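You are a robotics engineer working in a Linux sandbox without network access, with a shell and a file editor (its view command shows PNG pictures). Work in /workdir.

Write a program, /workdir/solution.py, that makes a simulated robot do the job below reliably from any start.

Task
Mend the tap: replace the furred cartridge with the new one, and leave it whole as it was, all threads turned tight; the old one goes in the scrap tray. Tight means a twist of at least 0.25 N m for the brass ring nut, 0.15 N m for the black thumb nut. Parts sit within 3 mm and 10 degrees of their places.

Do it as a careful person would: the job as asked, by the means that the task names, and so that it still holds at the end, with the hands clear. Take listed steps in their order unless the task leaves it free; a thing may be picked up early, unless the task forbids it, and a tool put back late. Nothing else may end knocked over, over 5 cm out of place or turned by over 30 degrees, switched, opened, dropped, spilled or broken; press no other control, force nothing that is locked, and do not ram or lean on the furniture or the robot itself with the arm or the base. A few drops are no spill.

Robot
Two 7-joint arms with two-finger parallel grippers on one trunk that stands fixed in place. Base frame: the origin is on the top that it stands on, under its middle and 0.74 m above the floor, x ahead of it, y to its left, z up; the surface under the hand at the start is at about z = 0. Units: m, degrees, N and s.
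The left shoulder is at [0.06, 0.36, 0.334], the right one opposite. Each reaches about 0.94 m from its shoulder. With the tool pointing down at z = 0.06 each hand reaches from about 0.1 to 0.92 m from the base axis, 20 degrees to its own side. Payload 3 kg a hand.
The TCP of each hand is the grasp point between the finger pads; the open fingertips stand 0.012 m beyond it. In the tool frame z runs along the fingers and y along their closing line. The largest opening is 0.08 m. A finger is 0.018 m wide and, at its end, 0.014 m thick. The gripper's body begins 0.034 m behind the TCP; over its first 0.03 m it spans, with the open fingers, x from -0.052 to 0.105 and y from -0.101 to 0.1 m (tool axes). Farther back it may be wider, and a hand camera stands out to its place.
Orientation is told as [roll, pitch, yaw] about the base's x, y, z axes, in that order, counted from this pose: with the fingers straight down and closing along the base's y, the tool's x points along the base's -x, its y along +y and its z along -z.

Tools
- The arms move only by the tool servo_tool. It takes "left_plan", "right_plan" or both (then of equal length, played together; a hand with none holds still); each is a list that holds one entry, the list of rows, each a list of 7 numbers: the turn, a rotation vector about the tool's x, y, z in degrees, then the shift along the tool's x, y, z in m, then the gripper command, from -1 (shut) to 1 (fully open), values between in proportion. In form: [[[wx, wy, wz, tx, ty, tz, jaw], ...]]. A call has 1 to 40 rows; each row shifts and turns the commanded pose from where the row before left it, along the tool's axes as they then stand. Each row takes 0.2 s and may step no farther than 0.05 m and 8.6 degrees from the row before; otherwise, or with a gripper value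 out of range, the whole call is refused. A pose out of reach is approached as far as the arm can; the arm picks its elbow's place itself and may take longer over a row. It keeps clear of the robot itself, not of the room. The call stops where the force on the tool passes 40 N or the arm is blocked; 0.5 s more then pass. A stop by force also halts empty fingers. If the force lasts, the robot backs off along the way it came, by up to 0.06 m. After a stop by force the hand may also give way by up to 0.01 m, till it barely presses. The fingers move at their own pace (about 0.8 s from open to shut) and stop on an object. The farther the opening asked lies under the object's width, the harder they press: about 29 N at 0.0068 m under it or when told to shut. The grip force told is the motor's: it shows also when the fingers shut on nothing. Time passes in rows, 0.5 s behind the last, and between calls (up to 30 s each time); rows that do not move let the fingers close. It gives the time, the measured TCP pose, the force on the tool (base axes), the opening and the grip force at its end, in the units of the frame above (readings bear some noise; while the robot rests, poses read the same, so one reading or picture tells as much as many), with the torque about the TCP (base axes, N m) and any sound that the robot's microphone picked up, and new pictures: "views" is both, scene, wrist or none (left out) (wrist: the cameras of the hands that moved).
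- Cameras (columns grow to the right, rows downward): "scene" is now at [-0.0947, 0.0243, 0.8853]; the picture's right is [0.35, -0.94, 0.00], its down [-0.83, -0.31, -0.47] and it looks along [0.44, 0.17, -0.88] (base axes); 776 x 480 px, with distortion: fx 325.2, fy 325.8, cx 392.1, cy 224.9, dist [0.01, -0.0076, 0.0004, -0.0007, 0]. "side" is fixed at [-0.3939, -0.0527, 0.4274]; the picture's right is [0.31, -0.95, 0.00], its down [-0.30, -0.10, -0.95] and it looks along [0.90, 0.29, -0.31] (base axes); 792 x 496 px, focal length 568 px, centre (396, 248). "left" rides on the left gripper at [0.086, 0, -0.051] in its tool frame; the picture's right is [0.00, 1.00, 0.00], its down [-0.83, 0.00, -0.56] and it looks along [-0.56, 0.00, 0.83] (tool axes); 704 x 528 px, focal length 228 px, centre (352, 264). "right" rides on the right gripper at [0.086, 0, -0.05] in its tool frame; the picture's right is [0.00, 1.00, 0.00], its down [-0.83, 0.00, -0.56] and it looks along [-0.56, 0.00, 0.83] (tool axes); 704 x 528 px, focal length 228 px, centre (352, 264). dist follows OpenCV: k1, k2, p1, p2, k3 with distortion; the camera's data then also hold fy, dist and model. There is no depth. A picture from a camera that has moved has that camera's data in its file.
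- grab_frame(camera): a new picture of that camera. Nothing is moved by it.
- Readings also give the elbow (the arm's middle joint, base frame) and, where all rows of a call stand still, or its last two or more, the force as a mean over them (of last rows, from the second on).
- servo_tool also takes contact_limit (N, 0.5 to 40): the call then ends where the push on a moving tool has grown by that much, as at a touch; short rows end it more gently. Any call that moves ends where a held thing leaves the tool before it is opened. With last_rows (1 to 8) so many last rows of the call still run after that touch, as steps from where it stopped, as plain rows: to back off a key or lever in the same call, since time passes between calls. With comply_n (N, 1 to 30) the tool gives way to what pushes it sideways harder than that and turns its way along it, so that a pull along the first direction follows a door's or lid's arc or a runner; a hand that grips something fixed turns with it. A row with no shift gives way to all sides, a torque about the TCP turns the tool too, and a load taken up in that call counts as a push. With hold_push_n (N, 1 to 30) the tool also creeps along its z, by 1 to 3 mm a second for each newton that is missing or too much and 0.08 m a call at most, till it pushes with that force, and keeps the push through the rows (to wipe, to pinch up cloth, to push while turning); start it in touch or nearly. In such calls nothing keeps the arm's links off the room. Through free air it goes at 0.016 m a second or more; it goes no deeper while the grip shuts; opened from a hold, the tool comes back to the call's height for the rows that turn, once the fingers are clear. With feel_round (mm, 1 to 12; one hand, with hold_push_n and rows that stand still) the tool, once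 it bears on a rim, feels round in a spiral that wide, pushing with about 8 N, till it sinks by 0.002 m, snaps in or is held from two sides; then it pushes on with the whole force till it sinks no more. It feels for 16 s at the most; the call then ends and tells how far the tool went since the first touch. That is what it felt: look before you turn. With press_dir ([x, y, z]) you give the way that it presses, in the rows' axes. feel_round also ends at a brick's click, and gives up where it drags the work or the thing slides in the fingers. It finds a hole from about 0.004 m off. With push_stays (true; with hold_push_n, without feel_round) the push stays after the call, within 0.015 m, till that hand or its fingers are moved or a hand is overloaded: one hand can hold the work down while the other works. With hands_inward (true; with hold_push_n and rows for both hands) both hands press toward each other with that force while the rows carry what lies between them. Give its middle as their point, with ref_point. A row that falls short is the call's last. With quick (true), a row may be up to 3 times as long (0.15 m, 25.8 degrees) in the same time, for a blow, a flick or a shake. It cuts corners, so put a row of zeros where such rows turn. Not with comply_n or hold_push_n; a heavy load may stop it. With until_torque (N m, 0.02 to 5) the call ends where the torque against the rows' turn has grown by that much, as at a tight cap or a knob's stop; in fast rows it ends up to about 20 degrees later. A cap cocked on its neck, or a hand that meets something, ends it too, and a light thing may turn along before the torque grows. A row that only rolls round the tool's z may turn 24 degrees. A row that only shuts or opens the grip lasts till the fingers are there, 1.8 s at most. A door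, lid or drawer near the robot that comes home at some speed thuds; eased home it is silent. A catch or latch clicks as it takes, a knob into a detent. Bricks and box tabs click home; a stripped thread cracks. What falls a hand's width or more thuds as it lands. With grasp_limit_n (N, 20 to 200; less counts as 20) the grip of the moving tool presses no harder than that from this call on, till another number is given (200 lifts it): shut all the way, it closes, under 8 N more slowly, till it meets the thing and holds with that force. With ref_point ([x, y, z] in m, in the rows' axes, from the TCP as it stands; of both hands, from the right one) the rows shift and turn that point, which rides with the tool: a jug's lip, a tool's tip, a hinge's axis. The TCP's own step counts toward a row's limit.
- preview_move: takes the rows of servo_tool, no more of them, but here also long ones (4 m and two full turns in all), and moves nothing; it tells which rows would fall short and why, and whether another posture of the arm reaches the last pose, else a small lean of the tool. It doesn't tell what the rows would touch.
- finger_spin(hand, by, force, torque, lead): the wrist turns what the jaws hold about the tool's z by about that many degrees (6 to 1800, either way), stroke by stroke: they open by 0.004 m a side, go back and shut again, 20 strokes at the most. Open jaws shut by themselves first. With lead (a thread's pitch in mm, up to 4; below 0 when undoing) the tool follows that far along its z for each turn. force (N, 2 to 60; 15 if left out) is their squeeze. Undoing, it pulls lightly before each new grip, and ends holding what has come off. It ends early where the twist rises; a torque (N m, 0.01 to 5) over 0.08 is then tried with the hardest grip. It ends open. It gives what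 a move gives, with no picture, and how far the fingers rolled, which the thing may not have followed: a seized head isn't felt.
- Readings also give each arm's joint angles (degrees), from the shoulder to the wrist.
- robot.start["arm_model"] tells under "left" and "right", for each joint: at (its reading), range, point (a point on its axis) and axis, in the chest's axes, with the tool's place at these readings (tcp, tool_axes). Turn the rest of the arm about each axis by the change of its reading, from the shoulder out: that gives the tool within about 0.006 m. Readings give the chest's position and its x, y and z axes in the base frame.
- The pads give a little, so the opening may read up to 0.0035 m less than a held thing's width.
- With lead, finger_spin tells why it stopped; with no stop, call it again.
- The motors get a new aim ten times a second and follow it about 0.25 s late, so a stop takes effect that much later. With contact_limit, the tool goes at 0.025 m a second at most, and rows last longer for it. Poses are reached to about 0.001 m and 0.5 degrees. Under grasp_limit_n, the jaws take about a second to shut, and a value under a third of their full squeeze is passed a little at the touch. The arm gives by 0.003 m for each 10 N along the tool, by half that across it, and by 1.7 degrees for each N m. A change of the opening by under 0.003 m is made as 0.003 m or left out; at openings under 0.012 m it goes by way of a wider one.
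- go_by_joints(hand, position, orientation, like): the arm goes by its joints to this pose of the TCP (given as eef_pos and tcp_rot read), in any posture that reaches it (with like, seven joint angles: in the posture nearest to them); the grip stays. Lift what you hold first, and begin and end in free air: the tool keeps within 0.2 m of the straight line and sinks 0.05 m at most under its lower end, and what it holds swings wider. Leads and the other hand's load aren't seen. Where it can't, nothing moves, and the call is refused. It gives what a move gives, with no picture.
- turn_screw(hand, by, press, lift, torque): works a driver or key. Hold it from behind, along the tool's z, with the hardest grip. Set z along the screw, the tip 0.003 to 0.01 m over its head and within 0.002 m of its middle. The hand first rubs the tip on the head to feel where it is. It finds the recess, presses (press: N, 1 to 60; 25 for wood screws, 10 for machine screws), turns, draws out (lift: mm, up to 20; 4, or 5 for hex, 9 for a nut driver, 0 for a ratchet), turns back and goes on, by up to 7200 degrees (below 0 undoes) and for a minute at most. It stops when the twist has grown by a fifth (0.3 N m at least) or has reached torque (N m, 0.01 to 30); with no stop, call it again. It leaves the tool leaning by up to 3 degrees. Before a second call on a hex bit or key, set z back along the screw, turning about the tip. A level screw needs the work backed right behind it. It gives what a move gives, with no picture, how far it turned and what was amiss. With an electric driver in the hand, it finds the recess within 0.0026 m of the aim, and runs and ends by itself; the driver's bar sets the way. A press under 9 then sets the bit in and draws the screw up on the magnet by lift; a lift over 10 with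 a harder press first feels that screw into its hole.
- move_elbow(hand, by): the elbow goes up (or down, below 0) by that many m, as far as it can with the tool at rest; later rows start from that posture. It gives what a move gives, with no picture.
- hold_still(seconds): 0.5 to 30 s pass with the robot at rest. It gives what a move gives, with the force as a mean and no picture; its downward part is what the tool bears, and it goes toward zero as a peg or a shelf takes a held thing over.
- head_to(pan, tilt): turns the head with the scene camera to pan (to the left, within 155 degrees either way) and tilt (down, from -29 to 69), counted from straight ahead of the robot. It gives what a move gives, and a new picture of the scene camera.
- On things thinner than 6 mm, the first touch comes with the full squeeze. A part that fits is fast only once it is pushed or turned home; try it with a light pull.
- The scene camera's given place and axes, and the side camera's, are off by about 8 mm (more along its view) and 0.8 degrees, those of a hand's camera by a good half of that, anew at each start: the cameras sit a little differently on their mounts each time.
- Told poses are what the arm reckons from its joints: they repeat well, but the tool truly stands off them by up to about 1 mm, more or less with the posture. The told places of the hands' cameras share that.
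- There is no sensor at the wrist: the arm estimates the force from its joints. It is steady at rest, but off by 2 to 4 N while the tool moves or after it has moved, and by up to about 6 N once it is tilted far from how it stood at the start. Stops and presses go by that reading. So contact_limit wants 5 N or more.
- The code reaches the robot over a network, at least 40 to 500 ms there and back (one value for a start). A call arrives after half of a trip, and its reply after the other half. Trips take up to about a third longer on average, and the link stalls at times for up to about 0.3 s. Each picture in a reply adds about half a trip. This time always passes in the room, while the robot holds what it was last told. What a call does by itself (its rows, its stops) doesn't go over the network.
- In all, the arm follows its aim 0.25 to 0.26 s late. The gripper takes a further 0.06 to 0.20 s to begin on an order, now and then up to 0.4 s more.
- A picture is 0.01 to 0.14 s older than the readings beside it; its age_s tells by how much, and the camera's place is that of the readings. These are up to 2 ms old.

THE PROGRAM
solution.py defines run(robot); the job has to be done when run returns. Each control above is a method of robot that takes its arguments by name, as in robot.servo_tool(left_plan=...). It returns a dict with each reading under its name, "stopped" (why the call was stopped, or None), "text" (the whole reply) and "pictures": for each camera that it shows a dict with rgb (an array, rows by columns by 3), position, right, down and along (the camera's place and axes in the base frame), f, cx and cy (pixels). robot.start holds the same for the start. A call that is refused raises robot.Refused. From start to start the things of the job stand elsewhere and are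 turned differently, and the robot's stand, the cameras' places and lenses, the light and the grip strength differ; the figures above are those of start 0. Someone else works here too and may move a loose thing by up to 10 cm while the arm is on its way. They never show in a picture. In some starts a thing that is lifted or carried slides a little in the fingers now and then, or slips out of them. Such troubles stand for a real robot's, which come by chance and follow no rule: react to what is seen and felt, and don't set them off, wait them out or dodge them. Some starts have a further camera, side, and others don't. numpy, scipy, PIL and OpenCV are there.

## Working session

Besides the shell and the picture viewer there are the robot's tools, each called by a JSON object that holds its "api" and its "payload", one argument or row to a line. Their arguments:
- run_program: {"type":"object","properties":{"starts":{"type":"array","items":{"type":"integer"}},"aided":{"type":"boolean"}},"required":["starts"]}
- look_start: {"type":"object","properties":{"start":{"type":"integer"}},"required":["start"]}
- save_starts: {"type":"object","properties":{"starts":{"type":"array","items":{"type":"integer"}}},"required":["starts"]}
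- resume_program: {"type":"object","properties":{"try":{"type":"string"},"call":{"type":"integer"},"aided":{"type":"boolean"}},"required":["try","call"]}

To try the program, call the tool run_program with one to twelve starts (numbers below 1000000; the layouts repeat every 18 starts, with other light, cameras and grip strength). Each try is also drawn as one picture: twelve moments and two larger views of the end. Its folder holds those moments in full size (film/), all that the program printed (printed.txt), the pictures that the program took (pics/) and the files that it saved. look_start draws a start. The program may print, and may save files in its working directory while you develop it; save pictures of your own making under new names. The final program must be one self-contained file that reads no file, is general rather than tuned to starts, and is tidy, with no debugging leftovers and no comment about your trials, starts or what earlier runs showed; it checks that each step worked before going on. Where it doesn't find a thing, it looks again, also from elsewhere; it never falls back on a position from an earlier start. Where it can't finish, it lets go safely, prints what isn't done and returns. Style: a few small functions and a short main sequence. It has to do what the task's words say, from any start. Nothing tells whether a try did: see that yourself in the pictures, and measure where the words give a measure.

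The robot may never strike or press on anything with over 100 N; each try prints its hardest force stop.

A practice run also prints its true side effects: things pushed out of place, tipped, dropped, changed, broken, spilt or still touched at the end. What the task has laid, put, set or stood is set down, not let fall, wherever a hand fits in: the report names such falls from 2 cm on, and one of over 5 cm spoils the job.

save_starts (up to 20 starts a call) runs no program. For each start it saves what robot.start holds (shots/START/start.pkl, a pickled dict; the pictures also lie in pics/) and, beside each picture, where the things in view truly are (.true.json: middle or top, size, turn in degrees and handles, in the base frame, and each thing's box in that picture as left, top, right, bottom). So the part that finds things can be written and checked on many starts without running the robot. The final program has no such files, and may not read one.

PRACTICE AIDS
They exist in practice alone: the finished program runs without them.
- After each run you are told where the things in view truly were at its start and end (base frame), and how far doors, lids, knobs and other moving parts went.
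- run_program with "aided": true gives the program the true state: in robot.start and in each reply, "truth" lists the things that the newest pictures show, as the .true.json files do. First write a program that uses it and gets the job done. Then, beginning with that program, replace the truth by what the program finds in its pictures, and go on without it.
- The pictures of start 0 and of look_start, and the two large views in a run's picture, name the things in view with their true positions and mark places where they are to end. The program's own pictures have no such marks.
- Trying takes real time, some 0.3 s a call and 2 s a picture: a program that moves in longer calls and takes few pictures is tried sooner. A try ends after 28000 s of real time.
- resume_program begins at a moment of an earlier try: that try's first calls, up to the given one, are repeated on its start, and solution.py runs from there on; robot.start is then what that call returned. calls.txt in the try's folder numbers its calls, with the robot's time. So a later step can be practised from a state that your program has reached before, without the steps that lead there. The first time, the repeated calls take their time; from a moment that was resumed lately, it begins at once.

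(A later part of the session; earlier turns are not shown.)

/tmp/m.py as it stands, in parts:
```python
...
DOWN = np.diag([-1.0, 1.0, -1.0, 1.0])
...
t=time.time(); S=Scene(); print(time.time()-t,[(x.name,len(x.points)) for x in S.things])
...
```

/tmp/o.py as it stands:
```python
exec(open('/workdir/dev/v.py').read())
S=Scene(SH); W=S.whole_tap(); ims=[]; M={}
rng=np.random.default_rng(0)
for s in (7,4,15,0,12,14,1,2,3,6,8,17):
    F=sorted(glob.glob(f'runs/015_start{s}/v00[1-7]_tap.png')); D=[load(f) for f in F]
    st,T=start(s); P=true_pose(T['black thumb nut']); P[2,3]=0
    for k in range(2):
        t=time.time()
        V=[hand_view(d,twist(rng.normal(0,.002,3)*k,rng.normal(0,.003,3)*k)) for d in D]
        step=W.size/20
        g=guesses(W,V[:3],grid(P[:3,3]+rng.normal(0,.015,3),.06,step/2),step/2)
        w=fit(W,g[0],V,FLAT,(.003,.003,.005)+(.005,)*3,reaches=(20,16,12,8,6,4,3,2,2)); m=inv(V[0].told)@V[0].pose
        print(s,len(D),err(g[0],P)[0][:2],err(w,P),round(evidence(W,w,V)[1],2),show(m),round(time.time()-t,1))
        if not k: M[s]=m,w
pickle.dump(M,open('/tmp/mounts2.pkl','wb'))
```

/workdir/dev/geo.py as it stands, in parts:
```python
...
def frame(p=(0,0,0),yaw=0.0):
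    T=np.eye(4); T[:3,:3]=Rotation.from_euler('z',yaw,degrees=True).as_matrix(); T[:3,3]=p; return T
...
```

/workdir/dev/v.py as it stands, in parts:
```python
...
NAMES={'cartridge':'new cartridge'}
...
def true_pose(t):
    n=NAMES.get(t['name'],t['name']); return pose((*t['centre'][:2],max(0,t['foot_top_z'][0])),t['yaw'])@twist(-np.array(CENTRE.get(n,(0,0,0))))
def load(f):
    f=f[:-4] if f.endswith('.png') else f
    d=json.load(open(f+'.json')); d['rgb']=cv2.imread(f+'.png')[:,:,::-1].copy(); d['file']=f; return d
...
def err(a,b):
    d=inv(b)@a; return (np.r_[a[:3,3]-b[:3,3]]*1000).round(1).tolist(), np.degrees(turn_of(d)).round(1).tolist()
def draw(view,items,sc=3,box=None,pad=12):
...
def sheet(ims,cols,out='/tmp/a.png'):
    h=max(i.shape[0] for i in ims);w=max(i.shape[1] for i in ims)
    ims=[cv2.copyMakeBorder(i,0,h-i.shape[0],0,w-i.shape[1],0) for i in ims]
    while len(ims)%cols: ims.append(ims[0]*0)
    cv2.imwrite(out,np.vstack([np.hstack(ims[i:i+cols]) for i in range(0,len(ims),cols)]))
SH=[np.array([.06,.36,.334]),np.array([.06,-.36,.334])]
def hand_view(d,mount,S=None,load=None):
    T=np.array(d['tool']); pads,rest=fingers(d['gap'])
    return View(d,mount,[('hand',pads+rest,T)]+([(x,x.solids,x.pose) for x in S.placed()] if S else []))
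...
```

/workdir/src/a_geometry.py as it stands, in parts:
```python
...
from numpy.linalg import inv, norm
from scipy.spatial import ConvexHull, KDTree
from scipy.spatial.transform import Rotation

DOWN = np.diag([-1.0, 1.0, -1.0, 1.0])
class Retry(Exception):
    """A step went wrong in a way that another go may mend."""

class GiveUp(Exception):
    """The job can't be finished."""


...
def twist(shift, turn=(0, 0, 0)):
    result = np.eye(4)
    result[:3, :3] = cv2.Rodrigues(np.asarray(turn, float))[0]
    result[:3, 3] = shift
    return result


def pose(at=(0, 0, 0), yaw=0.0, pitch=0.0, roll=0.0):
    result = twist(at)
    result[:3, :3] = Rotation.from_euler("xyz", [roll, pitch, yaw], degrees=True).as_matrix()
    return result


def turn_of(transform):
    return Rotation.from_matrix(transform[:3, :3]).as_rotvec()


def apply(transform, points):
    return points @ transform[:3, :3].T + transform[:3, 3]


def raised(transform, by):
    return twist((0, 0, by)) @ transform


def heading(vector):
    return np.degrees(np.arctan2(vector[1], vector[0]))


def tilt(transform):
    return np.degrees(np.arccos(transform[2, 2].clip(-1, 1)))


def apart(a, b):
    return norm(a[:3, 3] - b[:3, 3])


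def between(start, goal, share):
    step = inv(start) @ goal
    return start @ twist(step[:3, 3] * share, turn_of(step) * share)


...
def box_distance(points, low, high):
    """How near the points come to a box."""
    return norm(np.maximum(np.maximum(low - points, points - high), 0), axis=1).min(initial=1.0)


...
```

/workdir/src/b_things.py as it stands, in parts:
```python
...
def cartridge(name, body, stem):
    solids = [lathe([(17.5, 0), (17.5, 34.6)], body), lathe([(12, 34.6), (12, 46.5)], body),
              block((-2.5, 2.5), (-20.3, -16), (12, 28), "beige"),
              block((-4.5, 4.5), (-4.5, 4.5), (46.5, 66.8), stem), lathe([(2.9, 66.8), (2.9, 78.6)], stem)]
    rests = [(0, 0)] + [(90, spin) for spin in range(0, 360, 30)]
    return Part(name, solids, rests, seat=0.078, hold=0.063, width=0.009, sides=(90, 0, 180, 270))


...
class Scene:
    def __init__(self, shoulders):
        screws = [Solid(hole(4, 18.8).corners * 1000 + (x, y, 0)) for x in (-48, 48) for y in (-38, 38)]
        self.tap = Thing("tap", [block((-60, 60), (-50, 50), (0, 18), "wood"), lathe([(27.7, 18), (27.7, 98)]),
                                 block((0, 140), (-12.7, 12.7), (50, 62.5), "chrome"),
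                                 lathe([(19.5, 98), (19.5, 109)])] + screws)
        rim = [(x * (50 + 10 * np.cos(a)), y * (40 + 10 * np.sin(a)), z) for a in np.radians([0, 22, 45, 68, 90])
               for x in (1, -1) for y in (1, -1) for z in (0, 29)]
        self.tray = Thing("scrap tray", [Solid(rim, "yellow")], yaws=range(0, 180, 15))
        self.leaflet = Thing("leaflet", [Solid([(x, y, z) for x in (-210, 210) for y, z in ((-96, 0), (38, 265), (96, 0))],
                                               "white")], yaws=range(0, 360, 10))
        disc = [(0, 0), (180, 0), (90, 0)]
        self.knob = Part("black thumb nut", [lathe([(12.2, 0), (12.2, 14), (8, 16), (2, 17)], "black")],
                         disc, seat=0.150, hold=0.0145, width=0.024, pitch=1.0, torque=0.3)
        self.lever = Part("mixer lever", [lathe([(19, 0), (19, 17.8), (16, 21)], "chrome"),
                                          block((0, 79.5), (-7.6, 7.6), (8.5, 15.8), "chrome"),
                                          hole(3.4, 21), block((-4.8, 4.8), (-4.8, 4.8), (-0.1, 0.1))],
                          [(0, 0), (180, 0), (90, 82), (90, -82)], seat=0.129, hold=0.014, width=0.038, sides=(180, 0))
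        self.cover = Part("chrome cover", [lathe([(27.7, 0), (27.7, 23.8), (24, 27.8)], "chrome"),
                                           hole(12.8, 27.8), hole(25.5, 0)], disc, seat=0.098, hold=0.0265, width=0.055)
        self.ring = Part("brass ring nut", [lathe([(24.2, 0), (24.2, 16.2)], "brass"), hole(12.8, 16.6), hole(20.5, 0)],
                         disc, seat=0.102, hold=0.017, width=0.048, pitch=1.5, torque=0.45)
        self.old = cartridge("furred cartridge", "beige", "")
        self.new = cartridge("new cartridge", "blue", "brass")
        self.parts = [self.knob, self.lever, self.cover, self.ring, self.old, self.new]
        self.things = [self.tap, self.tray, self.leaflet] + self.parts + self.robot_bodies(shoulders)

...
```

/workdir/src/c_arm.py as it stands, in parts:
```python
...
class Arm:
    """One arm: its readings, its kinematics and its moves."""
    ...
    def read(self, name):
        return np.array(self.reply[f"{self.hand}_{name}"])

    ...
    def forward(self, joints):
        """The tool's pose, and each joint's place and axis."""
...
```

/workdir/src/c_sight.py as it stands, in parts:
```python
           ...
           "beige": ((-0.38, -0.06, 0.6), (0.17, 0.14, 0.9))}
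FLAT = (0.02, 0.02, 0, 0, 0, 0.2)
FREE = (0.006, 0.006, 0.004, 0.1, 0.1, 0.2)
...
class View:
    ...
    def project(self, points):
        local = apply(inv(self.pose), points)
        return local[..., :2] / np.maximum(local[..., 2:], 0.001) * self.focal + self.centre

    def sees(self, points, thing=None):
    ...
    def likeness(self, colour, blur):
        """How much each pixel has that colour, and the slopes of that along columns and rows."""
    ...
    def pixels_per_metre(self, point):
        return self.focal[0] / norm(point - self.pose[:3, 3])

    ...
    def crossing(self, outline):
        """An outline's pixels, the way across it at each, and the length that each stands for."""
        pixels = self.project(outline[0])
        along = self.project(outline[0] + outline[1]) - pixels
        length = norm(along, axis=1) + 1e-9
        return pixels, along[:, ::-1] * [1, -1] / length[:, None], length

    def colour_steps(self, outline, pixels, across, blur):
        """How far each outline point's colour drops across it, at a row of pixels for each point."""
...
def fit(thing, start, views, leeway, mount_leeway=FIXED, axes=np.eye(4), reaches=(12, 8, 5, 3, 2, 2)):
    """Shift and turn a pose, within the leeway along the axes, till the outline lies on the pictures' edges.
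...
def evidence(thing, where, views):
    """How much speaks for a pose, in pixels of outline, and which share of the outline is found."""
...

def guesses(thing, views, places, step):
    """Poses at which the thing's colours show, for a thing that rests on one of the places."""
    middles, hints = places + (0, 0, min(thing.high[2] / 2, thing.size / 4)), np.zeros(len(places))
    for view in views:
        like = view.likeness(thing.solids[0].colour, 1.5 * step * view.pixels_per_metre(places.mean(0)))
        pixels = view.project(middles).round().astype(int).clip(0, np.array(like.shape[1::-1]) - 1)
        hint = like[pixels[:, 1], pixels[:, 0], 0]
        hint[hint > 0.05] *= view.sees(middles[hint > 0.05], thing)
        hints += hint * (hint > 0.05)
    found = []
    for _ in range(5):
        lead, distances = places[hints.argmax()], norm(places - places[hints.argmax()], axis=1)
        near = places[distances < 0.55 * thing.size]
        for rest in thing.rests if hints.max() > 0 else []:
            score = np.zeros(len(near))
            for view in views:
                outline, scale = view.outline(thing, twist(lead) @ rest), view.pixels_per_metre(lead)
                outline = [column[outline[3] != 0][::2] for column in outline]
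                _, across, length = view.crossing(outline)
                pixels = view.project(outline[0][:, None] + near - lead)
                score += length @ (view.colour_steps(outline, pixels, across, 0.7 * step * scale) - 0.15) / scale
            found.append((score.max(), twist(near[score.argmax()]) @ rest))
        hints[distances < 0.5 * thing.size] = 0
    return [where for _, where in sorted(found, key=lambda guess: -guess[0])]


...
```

```bash
cd /workdir && sed -i 's/V=\[hand_view(d,twist(rng.normal(0,.002,3)\*k,rng.normal(0,.003,3)\*k)) for d in D\]/m0=twist(rng.normal(0,.003,3)*k,rng.normal(0,.004,3)*k); V=[hand_view(d,m0) for d in D]/; s/^        print(s,len/        if k: print(s,len/' /tmp/o.py; python /tmp/o.py
cat > /tmp/p.py <<'E'
exec(open('/workdir/dev/v.py').read())
S=Scene(SH); M=pickle.load(open('/tmp/mounts2.pkl','rb')); rng=np.random.default_rng(0)
P={p.name:p for p in S.parts}; R={}
for s in (7,4,15,0,12,14):
    m,w=M[s]; S.tap.pose=w; off=w[:3,3]-np.round(w[:3,3],3)*0
    for f in sorted(glob.glob(f'runs/015_start{s}/v*png')):
        tag=f.split('/')[-1][5:-4]; kind=tag.split('_')[0]; name=' '.join(tag.split('_')[1:]); name=NAMES.get(name,name)
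        if kind not in('held','hover','open','left','shut'): continue
        d=load(f); T={NAMES.get(t['name'],t['name']):t for t in d['truth']}
        if name not in T or T[name]['tilt']>3: continue
        for p in S.parts: p.pose=true_pose(T[p.name]) if p.name in T and T[p.name]['tilt']<3 else None
        p=P[name]; v=hand_view(d,m,S); tool=np.array(d['tool'])
        if kind in('held','shut'): st=twist(tool[:3,:3]@(rng.normal(0,.0025,3)*[1,0,1]))@p.pose; r=fit(p,st,[v],(.004,.0005,.004,.01,.08,.05),axes=tool); kind='held'
        elif p.pose[2,3]<.01: st=twist(rng.normal(0,.003,3)*[1,1,0])@p.pose; r=fit(p,st,[v],FLAT); kind+=' table'
        else: st=twist(rng.normal(0,.002,3)*[.2,.2,1])@p.pose; r=fit(p,st,[v],(.0005,.0005,.005,.03,.03,.1)); kind+=' tap'
        e=tool[:3,:3].T@(r[:3,3]-p.pose[:3,3])*1000
        R.setdefault((name,kind),[]).append(np.r_[e,tilt(r),err(r,p.pose)[1][2]*bool(p.sides),evidence(p,r,[v])[1]])
        if abs(e).max()>2.2 or tilt(r)>4: print('  bad',f[14:],R[name,kind][-1].round(1))
np.set_printoptions(precision=2,suppress=True,linewidth=200)
for k,r in sorted(R.items()): r=np.array(r); print('%-32s'%' '.join(k),len(r),np.median(r,0),r.std(0)[:5],r[:,5].min().round(2))
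E
python /tmp/p.py
```

```text
7 7 [3.0, -8.2] ([0.0, 0.5, -0.0], [-0.0, 0.0, 0.4]) 0.61 ([0.9, -0.4, -0.2], [-0.11, 0.29, -0.1]) 3.2
4 7 [1.1, -3.8] ([-0.3, 0.4, -0.0], [-0.0, 0.0, 0.1]) 0.61 ([1.1, -2.5, -1.5], [-0.0, -0.03, -0.09]) 3.2
15 3 [-4.2, -0.1] ([0.3, -0.0, 0.0], [-0.0, -0.0, 0.6]) 0.64 ([-1.6, 1.1, 2.5], [0.01, -0.28, -0.28]) 1.9
0 7 [-5.1, 0.8] ([0.3, 0.5, -0.0], [-0.0, 0.0, -0.0]) 0.58 ([-0.6, 3.1, 0.1], [0.31, -0.25, -0.24]) 3.2
12 7 [-8.5, -4.3] ([0.0, 0.4, 0.0], [-0.0, 0.0, 0.4]) 0.63 ([-2.8, 3.9, 9.3], [0.44, -0.23, -0.09]) 3.3
14 7 [1.7, -3.7] ([-0.3, 0.2, 0.0], [-0.0, 0.0, -0.6]) 0.63 ([2.0, -1.1, 2.8], [0.04, -0.17, 0.12]) 3.3
1 7 [-7.4, 5.0] ([-1.1, 0.7, -0.0], [-0.0, 0.0, -0.2]) 0.63 ([-3.2, 3.2, 0.6], [0.25, -0.15, -0.13]) 3.3
2 7 [6.4, 5.6] ([0.0, 0.4, 0.0], [-0.0, 0.0, -0.4]) 0.64 ([0.8, 1.6, 7.9], [0.38, 0.5, 0.26]) 3.2
3 3 [5.9, 0.7] ([0.6, 0.4, 0.0], [-0.0, -0.0, 0.3]) 0.64 ([3.8, -0.8, -1.0], [0.15, 0.2, -0.21]) 2.0
6 3 [1.5, -1.1] ([0.3, -0.1, 0.0], [-0.0, -0.0, 0.7]) 0.62 ([-0.0, -3.9, 3.0], [0.04, 0.05, -0.28]) 1.9
8 3 [-3.3, -5.3] ([0.5, -0.4, -0.0], [-0.0, -0.0, -0.1]) 0.61 ([-0.8, -2.1, -4.6], [-0.4, 0.61, 0.35]) 2.0
17 3 [1.7, -2.9] ([0.4, 0.1, -0.0], [-0.0, 0.0, 0.4]) 0.64 ([-1.6, 0.2, -2.1], [-0.03, 0.48, -0.26]) 2.0
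  bad 7/v015_held_black_thumb_nut.png [-11.9  -0.   -6.9   0.4   0.    0.1]
  bad 7/v025_held_mixer_lever.png [-2.8  0.   2.3  0.1 -0.   0.6]
  bad 7/v026_held_mixer_lever.png [-3.  -0.3  2.   1.1  0.1  0.7]
  bad 7/v068_shut_cartridge.png [-1.3 -0.1 -2.5  3.5  0.2  0.4]
  bad 7/v071_held_cartridge.png [ 0.1 -0.1 -3.8  4.6 -0.3  0.4]
  bad 7/v077_held_cartridge.png [-1.7 -0.1  3.1  2.5  0.5  0.5]
  bad 7/v106_held_mixer_lever.png [-2.3  0.   1.9  0.5  0.6  0.6]
  bad 7/v107_held_mixer_lever.png [-2.6 -0.2  3.   1.2  0.6  0.6]Traceback (most recent call last):
  File "/tmp/p.py", line 14, in <module>
    elif p.pose[2,3]<.01: st=twist(rng.normal(0,.003,3)*[1,1,0])@p.pose; r=fit(p,st,[v],FLAT); kind+=' table'
         ~~~~~~^^^^^
TypeError: 'NoneType' object is not subscriptable
```

```bash
cd /workdir && cat > /tmp/q.py <<'E'
exec(open('/workdir/dev/v.py').read())
S=Scene(SH); M=pickle.load(open('/tmp/mounts2.pkl','rb')); m,w=M[7]; ims=[]
def G(n): d=load(glob.glob(f'runs/015_start7/v{n:03d}*png')[0]); return hand_view(d,m),d
v,d=G(23); ims.append(draw(v,[(S.lever,w@pose((0,0,.129)))],2.6,(290,130,410,425)))
v,d=G(24); v0,d0=G(23); T=np.array(d['tool'])@inv(np.array(d0['tool']))@w@pose((0,0,.129)); ims.append(draw(v,[(S.lever,T)],2.6,(290,130,410,425)))
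v,d=G(60); ims.append(draw(v,[(S.old,w@pose((0,0,.078)))],3.8,(300,230,400,430)))
v,d=G(79); ims.append(draw(v,[(S.new,w@pose((0,0,.078)))],3.8,(300,230,400,430)))
v,d=G(9); ims.append(draw(v,[(S.knob,w@pose((0,0,.15)))],5,(305,290,395,410)))
sheet(ims,5)
E
python /tmp/q.py
```

```text
(no output)
```

View /tmp/a.png

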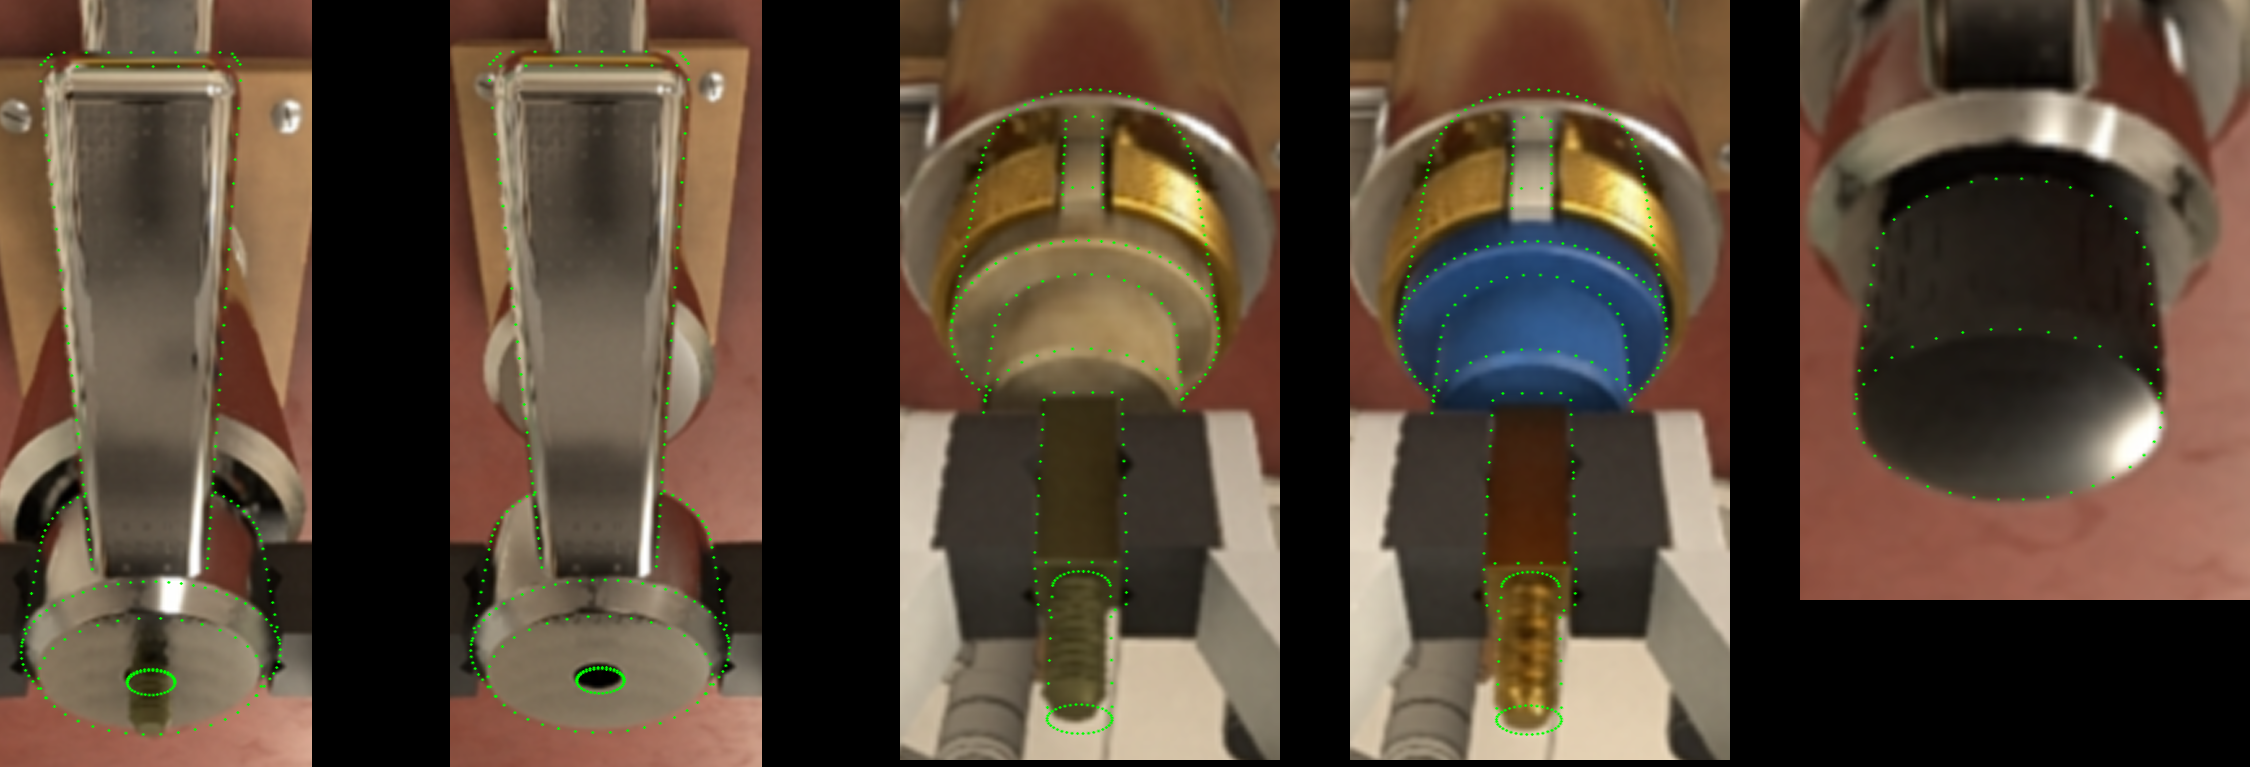

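```bash
cd /workdir && sed -i 's/block((0, 79.5), (-7.6, 7.6), (8.5, 15.8), "chrome")/block((0, 79.2), (-7.3, 7.3), (9, 15.7), "chrome")/; s/lathe(\[(2.9, 66.8), (2.9, 78.6)\], stem)/lathe([(2.9, 66.8), (2.9, 77), (1.8, 78.4)], stem)/; s/(12.2, 0), (12.2, 14), (8, 16), (2, 17)/(12.3, 0), (12.3, 14), (8, 16), (2, 17)/' src/b_things.py && sed -i "s/T\[name\]\['tilt'\]>3/T[name]['tilt']>2/" /tmp/p.py && python /tmp/p.py
```

```text
  bad 7/v015_held_black_thumb_nut.png [-11.7   0.1  -7.    0.4  -0.    0.1]
  bad 7/v063_held_furred_cartridge.png [-1.5  0.1  2.2  2.3 -0.5  0.4]
  bad 7/v068_shut_cartridge.png [ 0.1  0.  -2.7  2.3  0.4  0.5]
  bad 7/v071_held_cartridge.png [ 0.1 -0.1 -3.9  4.8 -0.3  0.4]
  bad 7/v107_held_mixer_lever.png [-1.6 -0.2  2.7  2.4  0.5  0.6]
  bad 7/v110_hover_black_thumb_nut.png [-6.8 -0.4 -0.   0.  -0.   0.4]
  bad 4/v027_open_mixer_lever.png [ 3.9  6.5  0.   0.  -0.8  0.1]
  bad 4/v048_shut_brass_ring_nut.png [ 1.4  0.2 -2.3  3.  -0.   0.4]
  bad 4/v062_held_brass_ring_nut.png [ 1.7 -0.3 -2.9  3.9  0.   0.4]
  bad 4/v064_left_brass_ring_nut.png [-5.8 -0.3 -0.   0.  -0.   0.3]
  bad 4/v092_held_cartridge.png [10.   0.2 -5.   5.5 -0.9  0.3]
  bad 4/v098_held_brass_ring_nut.png [-3.1  0.   2.  17.2  0.   0.5]
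  bad 4/v107_held_brass_ring_nut.png [-2.1 -0.1 -3.1 12.5  0.   0.3]
  bad 4/v149_held_black_thumb_nut.png [ 3.2 -0.  -1.7  2.  -0.   0.5]
  bad 15/v012_held_black_thumb_nut.png [-3.2 -0.6  1.2  0.3  0.   0.5]
  bad 15/v013_held_black_thumb_nut.png [-2.6 -0.1  1.   0.4 -0.   0.5]
  bad 15/v048_held_brass_ring_nut.png [ 0.1 -0.2  3.5  7.8 -0.   0.5]
  bad 15/v070_held_cartridge.png [-1.7  0.1  3.4  2.9  1.1  0.4]
  bad 15/v110_hover_black_thumb_nut.png [-7.2  0.1 -0.   0.   0.   0.4]
  bad 15/v115_held_black_thumb_nut.png [-3.2  0.1  5.5  3.6  0.   0.3]
  bad 0/v048_shut_brass_ring_nut.png [ 1.8  0.  -2.2  2.9 -0.   0.4]
  bad 0/v049_shut_brass_ring_nut.png [ 1.1  0.2 -2.4  3.1 -0.   0.4]
  bad 0/v050_held_brass_ring_nut.png [-2.2 -0.3  5.6  7.2 -0.   0.4]
  bad 0/v070_held_cartridge.png [-2.7 -0.2  2.1  4.   0.1  0.4]
  bad 12/v018_open_black_thumb_nut.png [ 0.3 -4.4  0.   0.  -0.   0.2]
  bad 12/v019_left_black_thumb_nut.png [-5.8 -0.  -0.   0.  -0.   0.4]
  bad 12/v024_held_mixer_lever.png [-11.3  -0.1   4.2   4.    0.7   0.4]
  bad 12/v025_held_mixer_lever.png [-6.2  0.7  2.4  2.8  0.4  0.4]
  bad 12/v061_held_furred_cartridge.png [-2.2  0.5  0.8  4.1 -0.   0.4]
  bad 14/v013_shut_black_thumb_nut.png [2.2 0.  3.9 1.3 0.  0.2]
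black thumb nut held             43 [ 0.4  -0.05 -0.47  1.6   0.    0.46] [2.26 0.23 1.64 0.66 0.  ] 0.15
black thumb nut hover table      4 [-3.42 -0.   -0.01  0.    0.    0.57] [3.48 0.26 0.01 0.   0.  ] 0.37
black thumb nut hover tap        6 [-0.01  0.33 -0.18  1.13  0.    0.55] [0.25 0.3  0.29 0.19 0.  ] 0.48
black thumb nut left table       6 [-0.14  0.14 -0.01  0.    0.    0.64] [2.19 0.22 0.01 0.   0.  ] 0.41
black thumb nut left tap         3 [ 0.   -0.26 -0.32  0.65  0.    0.55] [0.18 0.13 0.89 0.32 0.  ] 0.51
black thumb nut open table       10 [-0.18  0.07  0.    0.    0.    0.49] [0.55 1.37 0.01 0.   0.  ] 0.15
black thumb nut open tap         6 [ 0.09  0.2  -0.38  0.98  0.    0.49] [0.3  0.12 0.18 0.38 0.  ] 0.46
brass ring nut held              45 [-0.45 -0.12  0.44  1.43  0.    0.53] [0.94 0.28 1.47 3.08 0.  ] 0.32
brass ring nut hover table       5 [ 0.54 -0.63  0.    0.    0.    0.73] [0.3  0.42 0.   0.   0.  ] 0.67
brass ring nut hover tap         7 [0.44 0.41 0.07 0.48 0.   0.72] [0.2  0.15 0.48 0.31 0.  ] 0.67
brass ring nut left table        5 [-0.11  0.23 -0.    0.    0.    0.66] [2.43 0.42 0.   0.   0.  ] 0.26
brass ring nut left tap          4 [0.42 0.11 0.53 1.09 0.   0.7 ] [0.32 0.25 0.5  0.21 0.  ] 0.63
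brass ring nut open table        10 [ 0.27 -0.39  0.    0.    0.    0.51] [0.5  0.38 0.   0.   0.  ] 0.44
brass ring nut open tap          7 [0.06 0.3  0.1  0.91 0.   0.57] [0.22 0.14 0.28 0.27 0.  ] 0.49
chrome cover held                40 [ 0.39  0.05 -0.02  0.16  0.    0.7 ] [0.39 0.28 0.4  0.22 0.  ] 0.6
chrome cover hover table         4 [ 0.27 -0.29 -0.    0.    0.    0.71] [0.3  0.22 0.   0.   0.  ] 0.62
chrome cover hover tap           6 [ 0.28  0.25 -0.16  0.49  0.    0.74] [0.33 0.13 0.25 0.25 0.  ] 0.7
chrome cover left table          6 [ 0.36 -0.2   0.    0.    0.    0.73] [0.55 0.32 0.   0.   0.  ] 0.63
chrome cover left tap            4 [ 0.23 -0.02 -0.1   0.47  0.    0.68] [0.27 0.12 0.56 0.21 0.  ] 0.65
chrome cover open table          10 [ 0.65 -0.15  0.    0.    0.    0.71] [0.65 0.33 0.   0.   0.  ] 0.58
chrome cover open tap            10 [ 0.25  0.11 -0.08  0.15  0.    0.67] [0.29 0.2  0.33 0.14 0.  ] 0.62
furred cartridge held            20 [-1.01  0.15  0.84  1.21 -0.2   0.52] [0.63 0.26 0.91 1.08 0.29] 0.33
furred cartridge hover tap       5 [-0.01  0.28 -0.16  0.67  0.5   0.62] [0.11 0.17 0.5  0.14 0.52] 0.58
furred cartridge left table      5 [ 0.06 -0.09 -0.    0.    3.    0.54] [0.55 0.3  0.   0.   7.47] 0.48
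furred cartridge open table      5 [-0.35  0.16  0.    0.   -0.1   0.53] [0.63 0.14 0.   0.   0.59] 0.46
furred cartridge open tap        5 [0.09 0.06 0.14 0.34 0.3  0.59] [0.26 0.15 0.35 0.57 0.42] 0.52
mixer lever held                 38 [-0.8  -0.2   0.81  0.3   0.2   0.66] [1.92 0.34 0.81 0.81 0.3 ] 0.43
mixer lever hover table          5 [ 0.01  0.1  -0.    0.    0.    0.73] [0.28 0.4  0.   0.   0.21] 0.68
mixer lever hover tap            6 [-0.09 -0.22  0.64  0.87  0.5   0.7 ] [0.23 0.28 0.25 0.35 0.21] 0.65
mixer lever left table           5 [ 0.05 -0.16 -0.    0.   -0.1   0.73] [0.39 0.28 0.   0.   0.27] 0.68
mixer lever open table           10 [ 0.38 -0.16  0.    0.   -0.2   0.55] [1.11 2.02 0.   0.   1.82] 0.07
mixer lever open tap             6 [-0.23 -0.37  0.76  0.79  0.4   0.66] [0.13 0.26 0.17 0.37 0.21] 0.65
new cartridge held               32 [-0.54 -0.01  0.59  2.15 -0.15  0.55] [1.96 0.21 1.6  1.23 0.53] 0.28
new cartridge hover table        8 [-0.15 -0.03  0.01  0.   -0.5   0.59] [0.41 0.41 0.23 0.   0.76] 0.56
new cartridge left table         4 [-0.21  0.07  0.15  0.   -0.25  0.61] [0.38 0.41 0.14 0.   0.8 ] 0.55
new cartridge left tap           4 [ 0.19  0.4  -0.33  0.35  0.3   0.58] [0.21 0.18 0.48 0.5  0.5 ] 0.52
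new cartridge open table         12 [-0.45 -0.02  0.17  0.   -0.25  0.58] [0.5  0.35 0.23 0.   0.95] 0.52
new cartridge open tap           4 [-0.05 -0.18  0.3   0.52 -0.05  0.6 ] [0.2  0.35 0.35 0.23 0.39] 0.56
```

```bash
cd /workdir && python - <<'E'
s=open('src/c_sight.py').read()
a=s.index("def guesses(")
s=s[:a]+'''def best_shift(thing, where, views, shifts, step):
    """The pose, shifted so that the thing's colours agree best with the pictures, after its score."""
    score = np.zeros(len(shifts))
    for view in views:
        outline, scale = view.outline(thing, where), view.pixels_per_metre(where[:3, 3])
        outline = [column[outline[3] != 0][::2] for column in outline]
        _, across, length = view.crossing(outline)
        pixels = view.project(outline[0][:, None] + shifts)
        score += length @ (view.colour_steps(outline, pixels, across, 0.7 * step * scale) - 0.15) / scale
    return score.max(), twist(shifts[score.argmax()]) @ where


def guesses(thing, views, places, step, rests):
    """Poses at which the thing's colours show, if it rests on one of the places; the best come first."""
    middles, hints = places + (0, 0, min(thing.high[2] / 2, thing.size / 4)), np.zeros(len(places))
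    for view in views:
        like = view.likeness(thing.solids[0].colour, 1.5 * step * view.pixels_per_metre(places.mean(0)))
        pixels = view.project(middles).round().astype(int).clip(0, np.array(like.shape[1::-1]) - 1)
        hint = like[pixels[:, 1], pixels[:, 0], 0]
        hints[hint > 0.05] += hint[hint > 0.05] * view.sees(middles[hint > 0.05], thing)
    found = []
    for _ in range(5):
        if hints.max() > 0:
            lead = places[hints.argmax()]
            near = norm(places - lead, axis=1) < 0.55 * thing.size
            found += [best_shift(thing, twist(lead) @ rest, views, places[near] - lead, step) for rest in rests]
            hints[near] = 0
    return [where for _, where in sorted(found, key=lambda guess: -guess[0])]


def likeliest(thing, starts, views, leeway, **options):
    """The best of the poses fitted from these starts, and the share of its outline that is found."""
    fits = [fit(thing, start, views, leeway, reaches=reaches, **options)
            for start in starts for reaches in ((3, 2, 2), (8, 5, 3, 2, 2))]
    scores = [evidence(thing, where, views) for where in fits]
    return max(((score, where, share) for where, (score, share) in zip(fits, scores)),
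               key=lambda result: result[0], default=(0, None, 0))[1:]


def measure(thing, expected, views, leeway, axes=np.eye(4)):
    """Like likeliest, for a thing within about twice the leeway of where it is expected."""
    ticks = [np.arange(-round(2000 * room), round(2000 * room) + 1) * 0.001 for room in leeway[:3]]
    shifts = np.stack(np.meshgrid(*ticks), -1).reshape(-1, 3) @ axes[:3, :3].T
    return likeliest(thing, [expected, best_shift(thing, expected, views, shifts, 0.001)[1]], views, leeway, axes=axes)
'''
s=s.replace("FLAT = (0.02, 0.02, 0, 0, 0, 0.2)","FLAT = (0.008, 0.008, 0, 0, 0, 0.2)")
open('src/c_sight.py','w').write(s)
s=open('/tmp/p.py').read()
s=s.replace("r=fit(p,st,[v],(.004,.0005,.004,.01,.08,.05),axes=tool)","r=measure(p,st,[v],(.004,.0002,.004,.01,.04,.05),axes=tool)[0]").replace("r=fit(p,st,[v],FLAT)","r=measure(p,st,[v],FLAT)[0]").replace("r=fit(p,st,[v],(.0005,.0005,.005,.03,.03,.1))","r=measure(p,st,[v],(.0005,.0005,.005,.03,.03,.1))[0]")
s=s.replace("print('%-32s'","'held' in k and print('%-32s'")
open('/tmp/p.py','w').write(s)
E
time python /tmp/p.py
```

```text
  bad 7/v015_held_black_thumb_nut.png [-2.8 -0.1  0.9  0.3  0.   0.5]
  bad 7/v087_held_brass_ring_nut.png [-2.7  0.3  1.   0.3  0.   0.6]
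  bad 7/v120_left_black_thumb_nut.png [-1.3 -0.6  2.7  0.3  0.   0.5]
  bad 4/v023_shut_mixer_lever.png [-2.4 -0.2  1.8  0.4  0.8  0.5]
  bad 4/v149_held_black_thumb_nut.png [ 3.1 -0.  -1.8  1.5 -0.   0.5]
  bad 15/v009_shut_black_thumb_nut.png [-3.2 -0.1  1.6  0.1  0.   0.5]
  bad 15/v010_shut_black_thumb_nut.png [-3.1 -0.   1.5  0.2  0.   0.5]
  bad 15/v011_held_black_thumb_nut.png [-2.4  0.   0.5  0.3  0.   0.5]
  bad 15/v012_held_black_thumb_nut.png [-2.4 -0.1  1.1  1.1 -0.   0.4]
  bad 12/v024_held_mixer_lever.png [-6.3 -0.1  2.7  2.2  0.7  0.5]
  bad 14/v013_shut_black_thumb_nut.png [-4.4  0.1  1.2  0.6  0.   0.4]
  bad 14/v014_shut_black_thumb_nut.png [-5.5  0.   1.5  1.1 -0.   0.4]
  bad 14/v017_held_black_thumb_nut.png [-5.9  0.   2.4  0.7  0.   0.4]
black thumb nut held             43 [ 0.08 -0.03 -0.31  1.24  0.    0.45] [1.9  0.07 0.89 0.47 0.  ] 0.36
brass ring nut held              45 [-0.22 -0.03  0.42  1.11  0.    0.54] [0.74 0.11 0.62 0.42 0.  ] 0.39
chrome cover held                40 [ 0.44  0.04 -0.02  0.22  0.    0.69] [0.41 0.18 0.41 0.22 0.  ] 0.6
furred cartridge held            20 [-0.38  0.06 -0.16  0.74 -0.45  0.55] [0.52 0.12 0.82 0.61 0.41] 0.47
mixer lever held                 38 [-0.7  -0.12  0.71  0.44  0.3   0.66] [1.07 0.16 0.55 0.36 0.31] 0.46
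new cartridge held               32 [-0.4  -0.01  0.34  1.11  0.    0.56] [0.45 0.09 0.79 0.94 0.54] 0.52
real	1m4.643s
user	1m4.040s
sys	0m0.772s
```

```bash
cd /workdir && cat > /tmp/k.py <<'E'
exec(open('/workdir/dev/v.py').read()); exec(open('/workdir/old/c_arm.py').read())
class R: pass
r=R(); r.start=start(0)[0]; A={h:Arm(r,h) for h in('left','right')}
np.set_printoptions(precision=3,suppress=True,linewidth=200)
for h in A: print(h,A[h].model['range'].tolist(),'\n',A[h].forward(np.zeros(7))[1].round(3).tolist(),A[h].forward(np.zeros(7))[2].round().tolist(),A[h].forward(np.zeros(7))[0][:3].round(3).tolist())
def solve(a,goal,seed):
    q=np.array(seed,float)
    for _ in range(40):
        tool,pl,ax=a.forward(q); e=np.r_[goal[:3,3]-tool[:3,3],turn_of(goal@inv(tool))]
        if norm(e)<2e-4: return (q-a.model['range'].mean(1)+180)%360-180+a.model['range'].mean(1)
        J=np.c_[np.cross(ax,tool[:3,3]-pl),ax].T*[1,1,0,1,1,1,1]; st=J.T@np.linalg.solve(J@J.T+1e-4*np.eye(6),e); q=q+np.degrees(st)/max(1,abs(st).max()/.4)
for h,s in(('left',1),('right',-1)):
    a=A[h]; print('park',a.solve(pose(a.shoulder*[1,1,0]+[.3,-s*.3,.62],-s*45)@DOWN))
    for x,z in((.35,.35),(.45,.25),(.45,.4),(.55,.4)):
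        g=pose((x,0,z),0,0,-s*90)@DOWN; q=a.solve(g); print(h,x,z,g[:3,2],None if q is None else q.round())
E
python /tmp/k.py
```

```text
left [[-164.0, 164.0], [-99.0, 99.0], [-164.0, 164.0], [6.0, 174.0], [-164.0, 164.0], [-33.0, 179.0], [-209.0, 119.0]] 
 [[0.06, 0.36, 0.334], [0.06, 0.36, 0.334], [0.06, 0.36, 0.65], [0.143, 0.36, 0.65], [0.06, 0.36, 1.034], [0.06, 0.36, 1.034], [-0.028, 0.36, 1.141]] [[0.0, 0.0, -1.0], [0.0, 1.0, 0.0], [0.0, -0.0, -1.0], [0.0, 1.0, -0.0], [0.0, 0.0, -1.0], [0.0, 1.0, -0.0], [0.0, -0.0, -1.0]] [[1.0, 0.0, -0.0, -0.028], [-0.0, 1.0, 0.0, 0.36], [0.0, -0.0, 1.0, 1.241]]
right [[-164.0, 164.0], [-99.0, 99.0], [-164.0, 164.0], [6.0, 174.0], [-164.0, 164.0], [-33.0, 179.0], [-209.0, 119.0]] 
 [[0.06, -0.36, 0.334], [0.06, -0.36, 0.334], [0.06, -0.36, 0.65], [0.143, -0.36, 0.65], [0.06, -0.36, 1.034], [0.06, -0.36, 1.034], [-0.028, -0.36, 1.141]] [[0.0, 0.0, 1.0], [0.0, 1.0, 0.0], [-0.0, -0.0, 1.0], [0.0, 1.0, -0.0], [-0.0, -0.0, 1.0], [0.0, 1.0, -0.0], [0.0, 0.0, 1.0]] [[1.0, 0.0, 0.0, -0.028], [-0.0, 1.0, 0.0, -0.36], [-0.0, -0.0, 1.0, 1.241]]
park [ 44.979 -18.031   0.     95.029  -0.001 103.009  -0.007]
left 0.35 0.35 [ 0. -1. -0.] [ 33. -20.   0. 159. 116.  69. -54.]
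left 0.45 0.25 [ 0. -1. -0.] [ 23.   9.   0. 143. 111.  79. -65.]
left 0.45 0.4 [ 0. -1. -0.] [ 25. -11.   0. 143. 107.  72. -45.]
left 0.55 0.4 [ 0. -1. -0.] [ 20.   4.   0. 126. 103.  75. -42.]
park [ 45.001 -18.012   0.     95.013  -0.002 103.003  -0.008]
right 0.35 0.35 [ 0.  1. -0.] [ 33. -20.   0. 159. 116.  69. -54.]
right 0.45 0.25 [ 0.  1. -0.] [ 24.  10.   0. 143. 111.  79. -65.]
right 0.45 0.4 [ 0.  1. -0.] [ 25. -11.   0. 143. 107.  72. -45.]
right 0.55 0.4 [ 0.  1. -0.] [ 20.   4.   0. 126. 103.  75. -42.]
```

```bash
cd /workdir && rm src/c_arm.py && cat > src/d_arm.py <<'E'


# --------------------------------------------------------------------- arm

# Boxes in the tool's frame: the gripper's body, the camera's bar, and a finger counted from its pad.
BODY = np.array([[(-0.03, -0.103, -0.11), (0.03, 0.103, -0.034)], [(-0.053, -0.03, -0.1), (0.106, 0.03, -0.042)]])
FINGER = np.array([[(-0.01, 0, -0.005), (0.01, 0.015, 0.012)], [(-0.011, 0, -0.034), (0.011, 0.027, -0.005)]])
BODY_CORNERS = np.array([(x, y, z) for box in BODY for x in box[:, 0] for y in box[:, 1] for z in box[:, 2]])


def lean(tool):
    return tilt(tool @ DOWN)


def hover(tool):
    """Where the straight, slow approach to a pose begins."""
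    return tool @ twist((0, 0, -np.clip(0.2 - tool[2, 3], 0.035, 0.09) - lean(tool) / 1500))


def finger_clearance(local, gap):
    folded = np.c_[local[:, 0], abs(local[:, 1]) - gap / 2, local[:, 2]]
    return min([box_distance(folded, *box) for box in FINGER] + [box_distance(local, *box) for box in BODY])


class Arm:
    """One arm: its readings, its kinematics and its moves. grasp is the load's pose in the tool's frame."""

    def __init__(self, robot, hand):
        self.robot, self.hand, self.reply = robot, hand, robot.start
        self.model = {key: np.array(value) for key, value in robot.start["arm_model"][hand].items()}
        self.chest, self.home = np.eye(4), np.eye(4)
        self.chest[:3] = np.c_[np.transpose(robot.start["chest axes"]), robot.start["chest position"]]
        self.home[:3] = np.c_[self.model["tool_axes"].T, self.model["tcp"]]
        self.shoulder, self.side = apply(self.chest, self.model["point"][0]), self.model["axis"][0, 2]
        bearing = heading(self.pose[:3, 3] - self.shoulder)
        self.parking = pose((*self.shoulder[:2], 0), bearing) @ pose((0.42, 0, 0.62)) @ DOWN
        self.jaw, self.load, self.grasp, self.held_gap, self.mount = 1.0, None, None, None, None

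    def read(self, name):
        return np.array(self.reply[f"{self.hand}_{name}"])

    @property
    def pose(self):
        return pose(self.read("eef_pos"), *self.read("tcp_rot")[::-1]) @ DOWN

    @property
    def gap(self):
        return float(self.read("finger_gap"))

    def forward(self, joints):
        """The tool's pose, and each joint's place and axis."""
        link, places, axes = self.chest, [], []
        for point, axis, angle in zip(self.model["point"], self.model["axis"], np.radians(joints - self.model["at"])):
            places.append(apply(link, point))
            axes.append(link[:3, :3] @ axis)
            step = twist(point, axis * angle)
            step[:3, 3] -= step[:3, :3] @ point
            link = link @ step
        return link @ self.home, np.array(places), np.array(axes)

    def solve(self, goal):
        """Joint angles for a pose, with the elbow straight up and clear of the limits, or None."""
        low, high = self.model["range"].T
        bearing = heading(goal[:3, 3] - 0.2 * goal[:3, 2] - self.shoulder)
        joints = np.array([self.side * bearing, 0, 0, 140, 0, 40, self.side * (bearing - heading(goal[:3, 1]) + 90)])
        for _ in range(20):
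            tool, places, axes = self.forward(joints)
            error = np.r_[goal[:3, 3] - tool[:3, 3], turn_of(goal @ inv(tool))]
            if norm(error) < 2e-4:
                joints = (joints - (low + high) / 2 + 180) % 360 + (low + high) / 2 - 180
                room = np.minimum(joints - low, high - joints)
                return joints if (room > [20, 10, 0, 0.5, 15, 12, 10]).all() and joints[3] > 35 else None
            jacobian = np.c_[np.cross(axes, tool[:3, 3] - places), axes].T * [1, 1, 0, 1, 1, 1, 1]
            step = jacobian.T @ np.linalg.solve(jacobian @ jacobian.T + 1e-4 * np.eye(6), error)
            joints = joints + np.degrees(step) / max(1, abs(step).max() / 0.4)
        return None

    def wrist(self, joints):
        """The tool's pose, and the middles of balls of 0.07 m that cover the wrist and the forearm."""
        tool, places, _ = self.forward(joints)
        return tool, np.array([tool[:3, 3] - 0.155 * tool[:3, 2], tool[:3, 3] - 0.23 * tool[:3, 2],
                               places[5], 0.7 * places[5] + 0.3 * places[3]])

    def points(self):
        """Points that stand for this hand and wrist, for the other arm to keep clear of."""
        tool, balls = self.wrist(self.read("joint angles"))
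        hand = np.concatenate([np.stack(np.meshgrid(*np.linspace(*box, 5).T), -1).reshape(-1, 3) for box in BODY])
        spokes = 0.07 * Rotation.create_group("I").apply((1, 0, 0))
        return np.r_[apply(tool, hand), (balls[:, None] + spokes).reshape(-1, 3)]

    def clearance(self, joints, points, gap):
        """How near the hand, the wrist and the load come to the points, and all but fingers and load to the table."""
        tool, balls = self.wrist(joints)
        local = apply(inv(tool), points)
        local = local[norm(local, axis=1) < 0.2]
        gaps = [finger_clearance(local, gap), cdist(balls, points).min() - 0.07,
                apply(tool, BODY_CORNERS)[:, 2].min(), balls[:, 2].min() - 0.07]
        if self.load:
            gaps.append(box_distance(apply(inv(self.grasp), local), self.load.low, self.load.high))
        return min(gaps)

    def cost(self, goal, points, gap, margin):
        """How awkward it is to come down to a pose; infinite if it is out of reach or too near the points."""
        for share in (1, 0, 0.33, 0.67):
            joints = self.solve(between(goal, hover(goal), share))
            if joints is None or self.clearance(joints, points, gap) < margin:
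                return np.inf
        low, high = self.model["range"].T
        strain = ((np.array([30, 20, 0, 8, 30, 20, 60]) - np.minimum(joints - low, high - joints)).clip(0)
                  / [30, 20, 1, 8, 30, 20, 30]).sum()
        return strain + abs(joints[6] - self.read("joint angles")[6]) / 200

    def call(self, tool, **options):
        """Use a tool of the robot; tell why it stopped, if it did."""
        try:
            self.reply = getattr(self.robot, tool)(**options)
        except self.robot.Refused as refusal:
            raise Retry(f"a move was refused ({refusal})")
        stopped = self.reply["stopped"]
        if self.load and ("left the tool" in (stopped or "") or abs(self.gap - self.held_gap) > 0.004):
            raise Slipped(f"the {self.load.name} slipped")
        return stopped

    def follow(self, path, **options):
        """Run through the poses, one a row."""
        steps = [inv(a) @ b for a, b in zip([self.pose] + path, path)]
        rows = [[*np.degrees(turn_of(step)).tolist(), *step[:3, 3].tolist(), self.jaw] for step in steps]
        for first in range(0, len(rows), 40):
            plan = {f"{self.hand}_plan": [rows[first:first + 40]]}
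            if stopped := self.call("servo_tool", views="none", **plan, **options):
                return stopped
        return None

    def move(self, goal, step=0.015, **options):
        start = self.pose
        rows = int(max(apart(start, goal) / step, norm(turn_of(inv(start) @ goal)) / 0.1)) + 1
        return self.follow([between(start, goal, (k + 1) / rows) for k in range(rows)], **options)

    def settle(self, goal, step=0.015):
        """Go straight to a pose, as exactly as the joints allow."""
        for _ in range(4):
            if apart(self.pose, goal) < 0.0005 and norm(turn_of(inv(self.pose) @ goal)) < 0.01:
                return
            if stopped := self.move(goal, step):
                raise Retry(f"the {self.hand} hand was stopped ({stopped})")
        if apart(self.pose, goal) > 0.004:
            raise Retry(f"the {self.hand} hand fell short")

    def creep(self, goal, force=7):
        """Go slowly toward a pose till something is touched; tell how far short it ended."""
        self.move(goal, step=0.005, contact_limit=force)
        return apart(self.pose, goal)

    def jaws(self, gap):
        self.jaw = float(np.clip(gap / 0.04 - 1, -1, 1))
        self.follow([self.pose])

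    def hold(self, part):
        self.load, self.grasp, self.held_gap, part.pose = part, inv(self.pose) @ part.pose, self.gap, None

    def let_go(self):
        self.load.pose, self.load = self.pose @ self.grasp, None
        self.jaws(self.gap + 0.02)
        self.move(hover(self.pose))

    def route(self, goal, points):
        """The lowest clear way to a pose: where to rise to, and the joint angles at both ends of the way across."""
        start, now = self.pose, self.read("joint angles")
        for height in np.arange(0.1, 0.5, 0.025):
            first, last = [raised(end, max(0, height - end[2, 3])) for end in (start, goal)]
            begin, end = self.solve(first), self.solve(last)
            if end is None:
                continue
            if begin is None or abs(begin - now)[[0, 2, 4, 6]].max() > 25 or apart(first, start) == 0:
                begin, rise = now, first[:3, 3] - start[:3, 3]
            else:
                rise = np.zeros(3)
            way = np.linspace(begin, end, int(abs(end - begin).max() / 5) + 3)
            if all(self.clearance(joints, points - rise * (1 - k / (len(way) - 1)), self.gap) > 0.022
                   for k, joints in enumerate(way)):
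                return first, last, end
        raise Retry("there is no free way for the hand")

    def travel(self, goal, points):
        first, last, joints = self.route(goal, points)
        if apart(first, self.pose) > 0.002:
            self.move(first)
        stages = int(abs(joints - self.read("joint angles"))[:4].max() / 60) + 1
        for angles in np.linspace(self.read("joint angles"), joints, stages + 1)[1:]:
            tool = last if angles is joints or np.allclose(angles, joints) else self.forward(angles)[0]
            orientation = Rotation.from_matrix((tool @ DOWN)[:3, :3]).as_euler("xyz", degrees=True)
            if stopped := self.call("go_by_joints", hand=self.hand, position=tool[:3, 3].tolist(),
                                    orientation=orientation.tolist(), like=angles.tolist()):
                raise Retry(f"the {self.hand} hand was stopped ({stopped})")
        self.settle(goal)
E
python - <<'E'
s=open('/workdir/src/a_geometry.py').read()
s=s.replace("from scipy.spatial import ConvexHull, KDTree\n","from scipy.spatial import ConvexHull\nfrom scipy.spatial.distance import cdist\n")
s=s.replace('''class GiveUp(''','''class Slipped(Retry):
    """The load is no longer held as it was."""


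class GiveUp(''')
open('/workdir/src/a_geometry.py','w').write(s)
E
```

```text
(no output)
```

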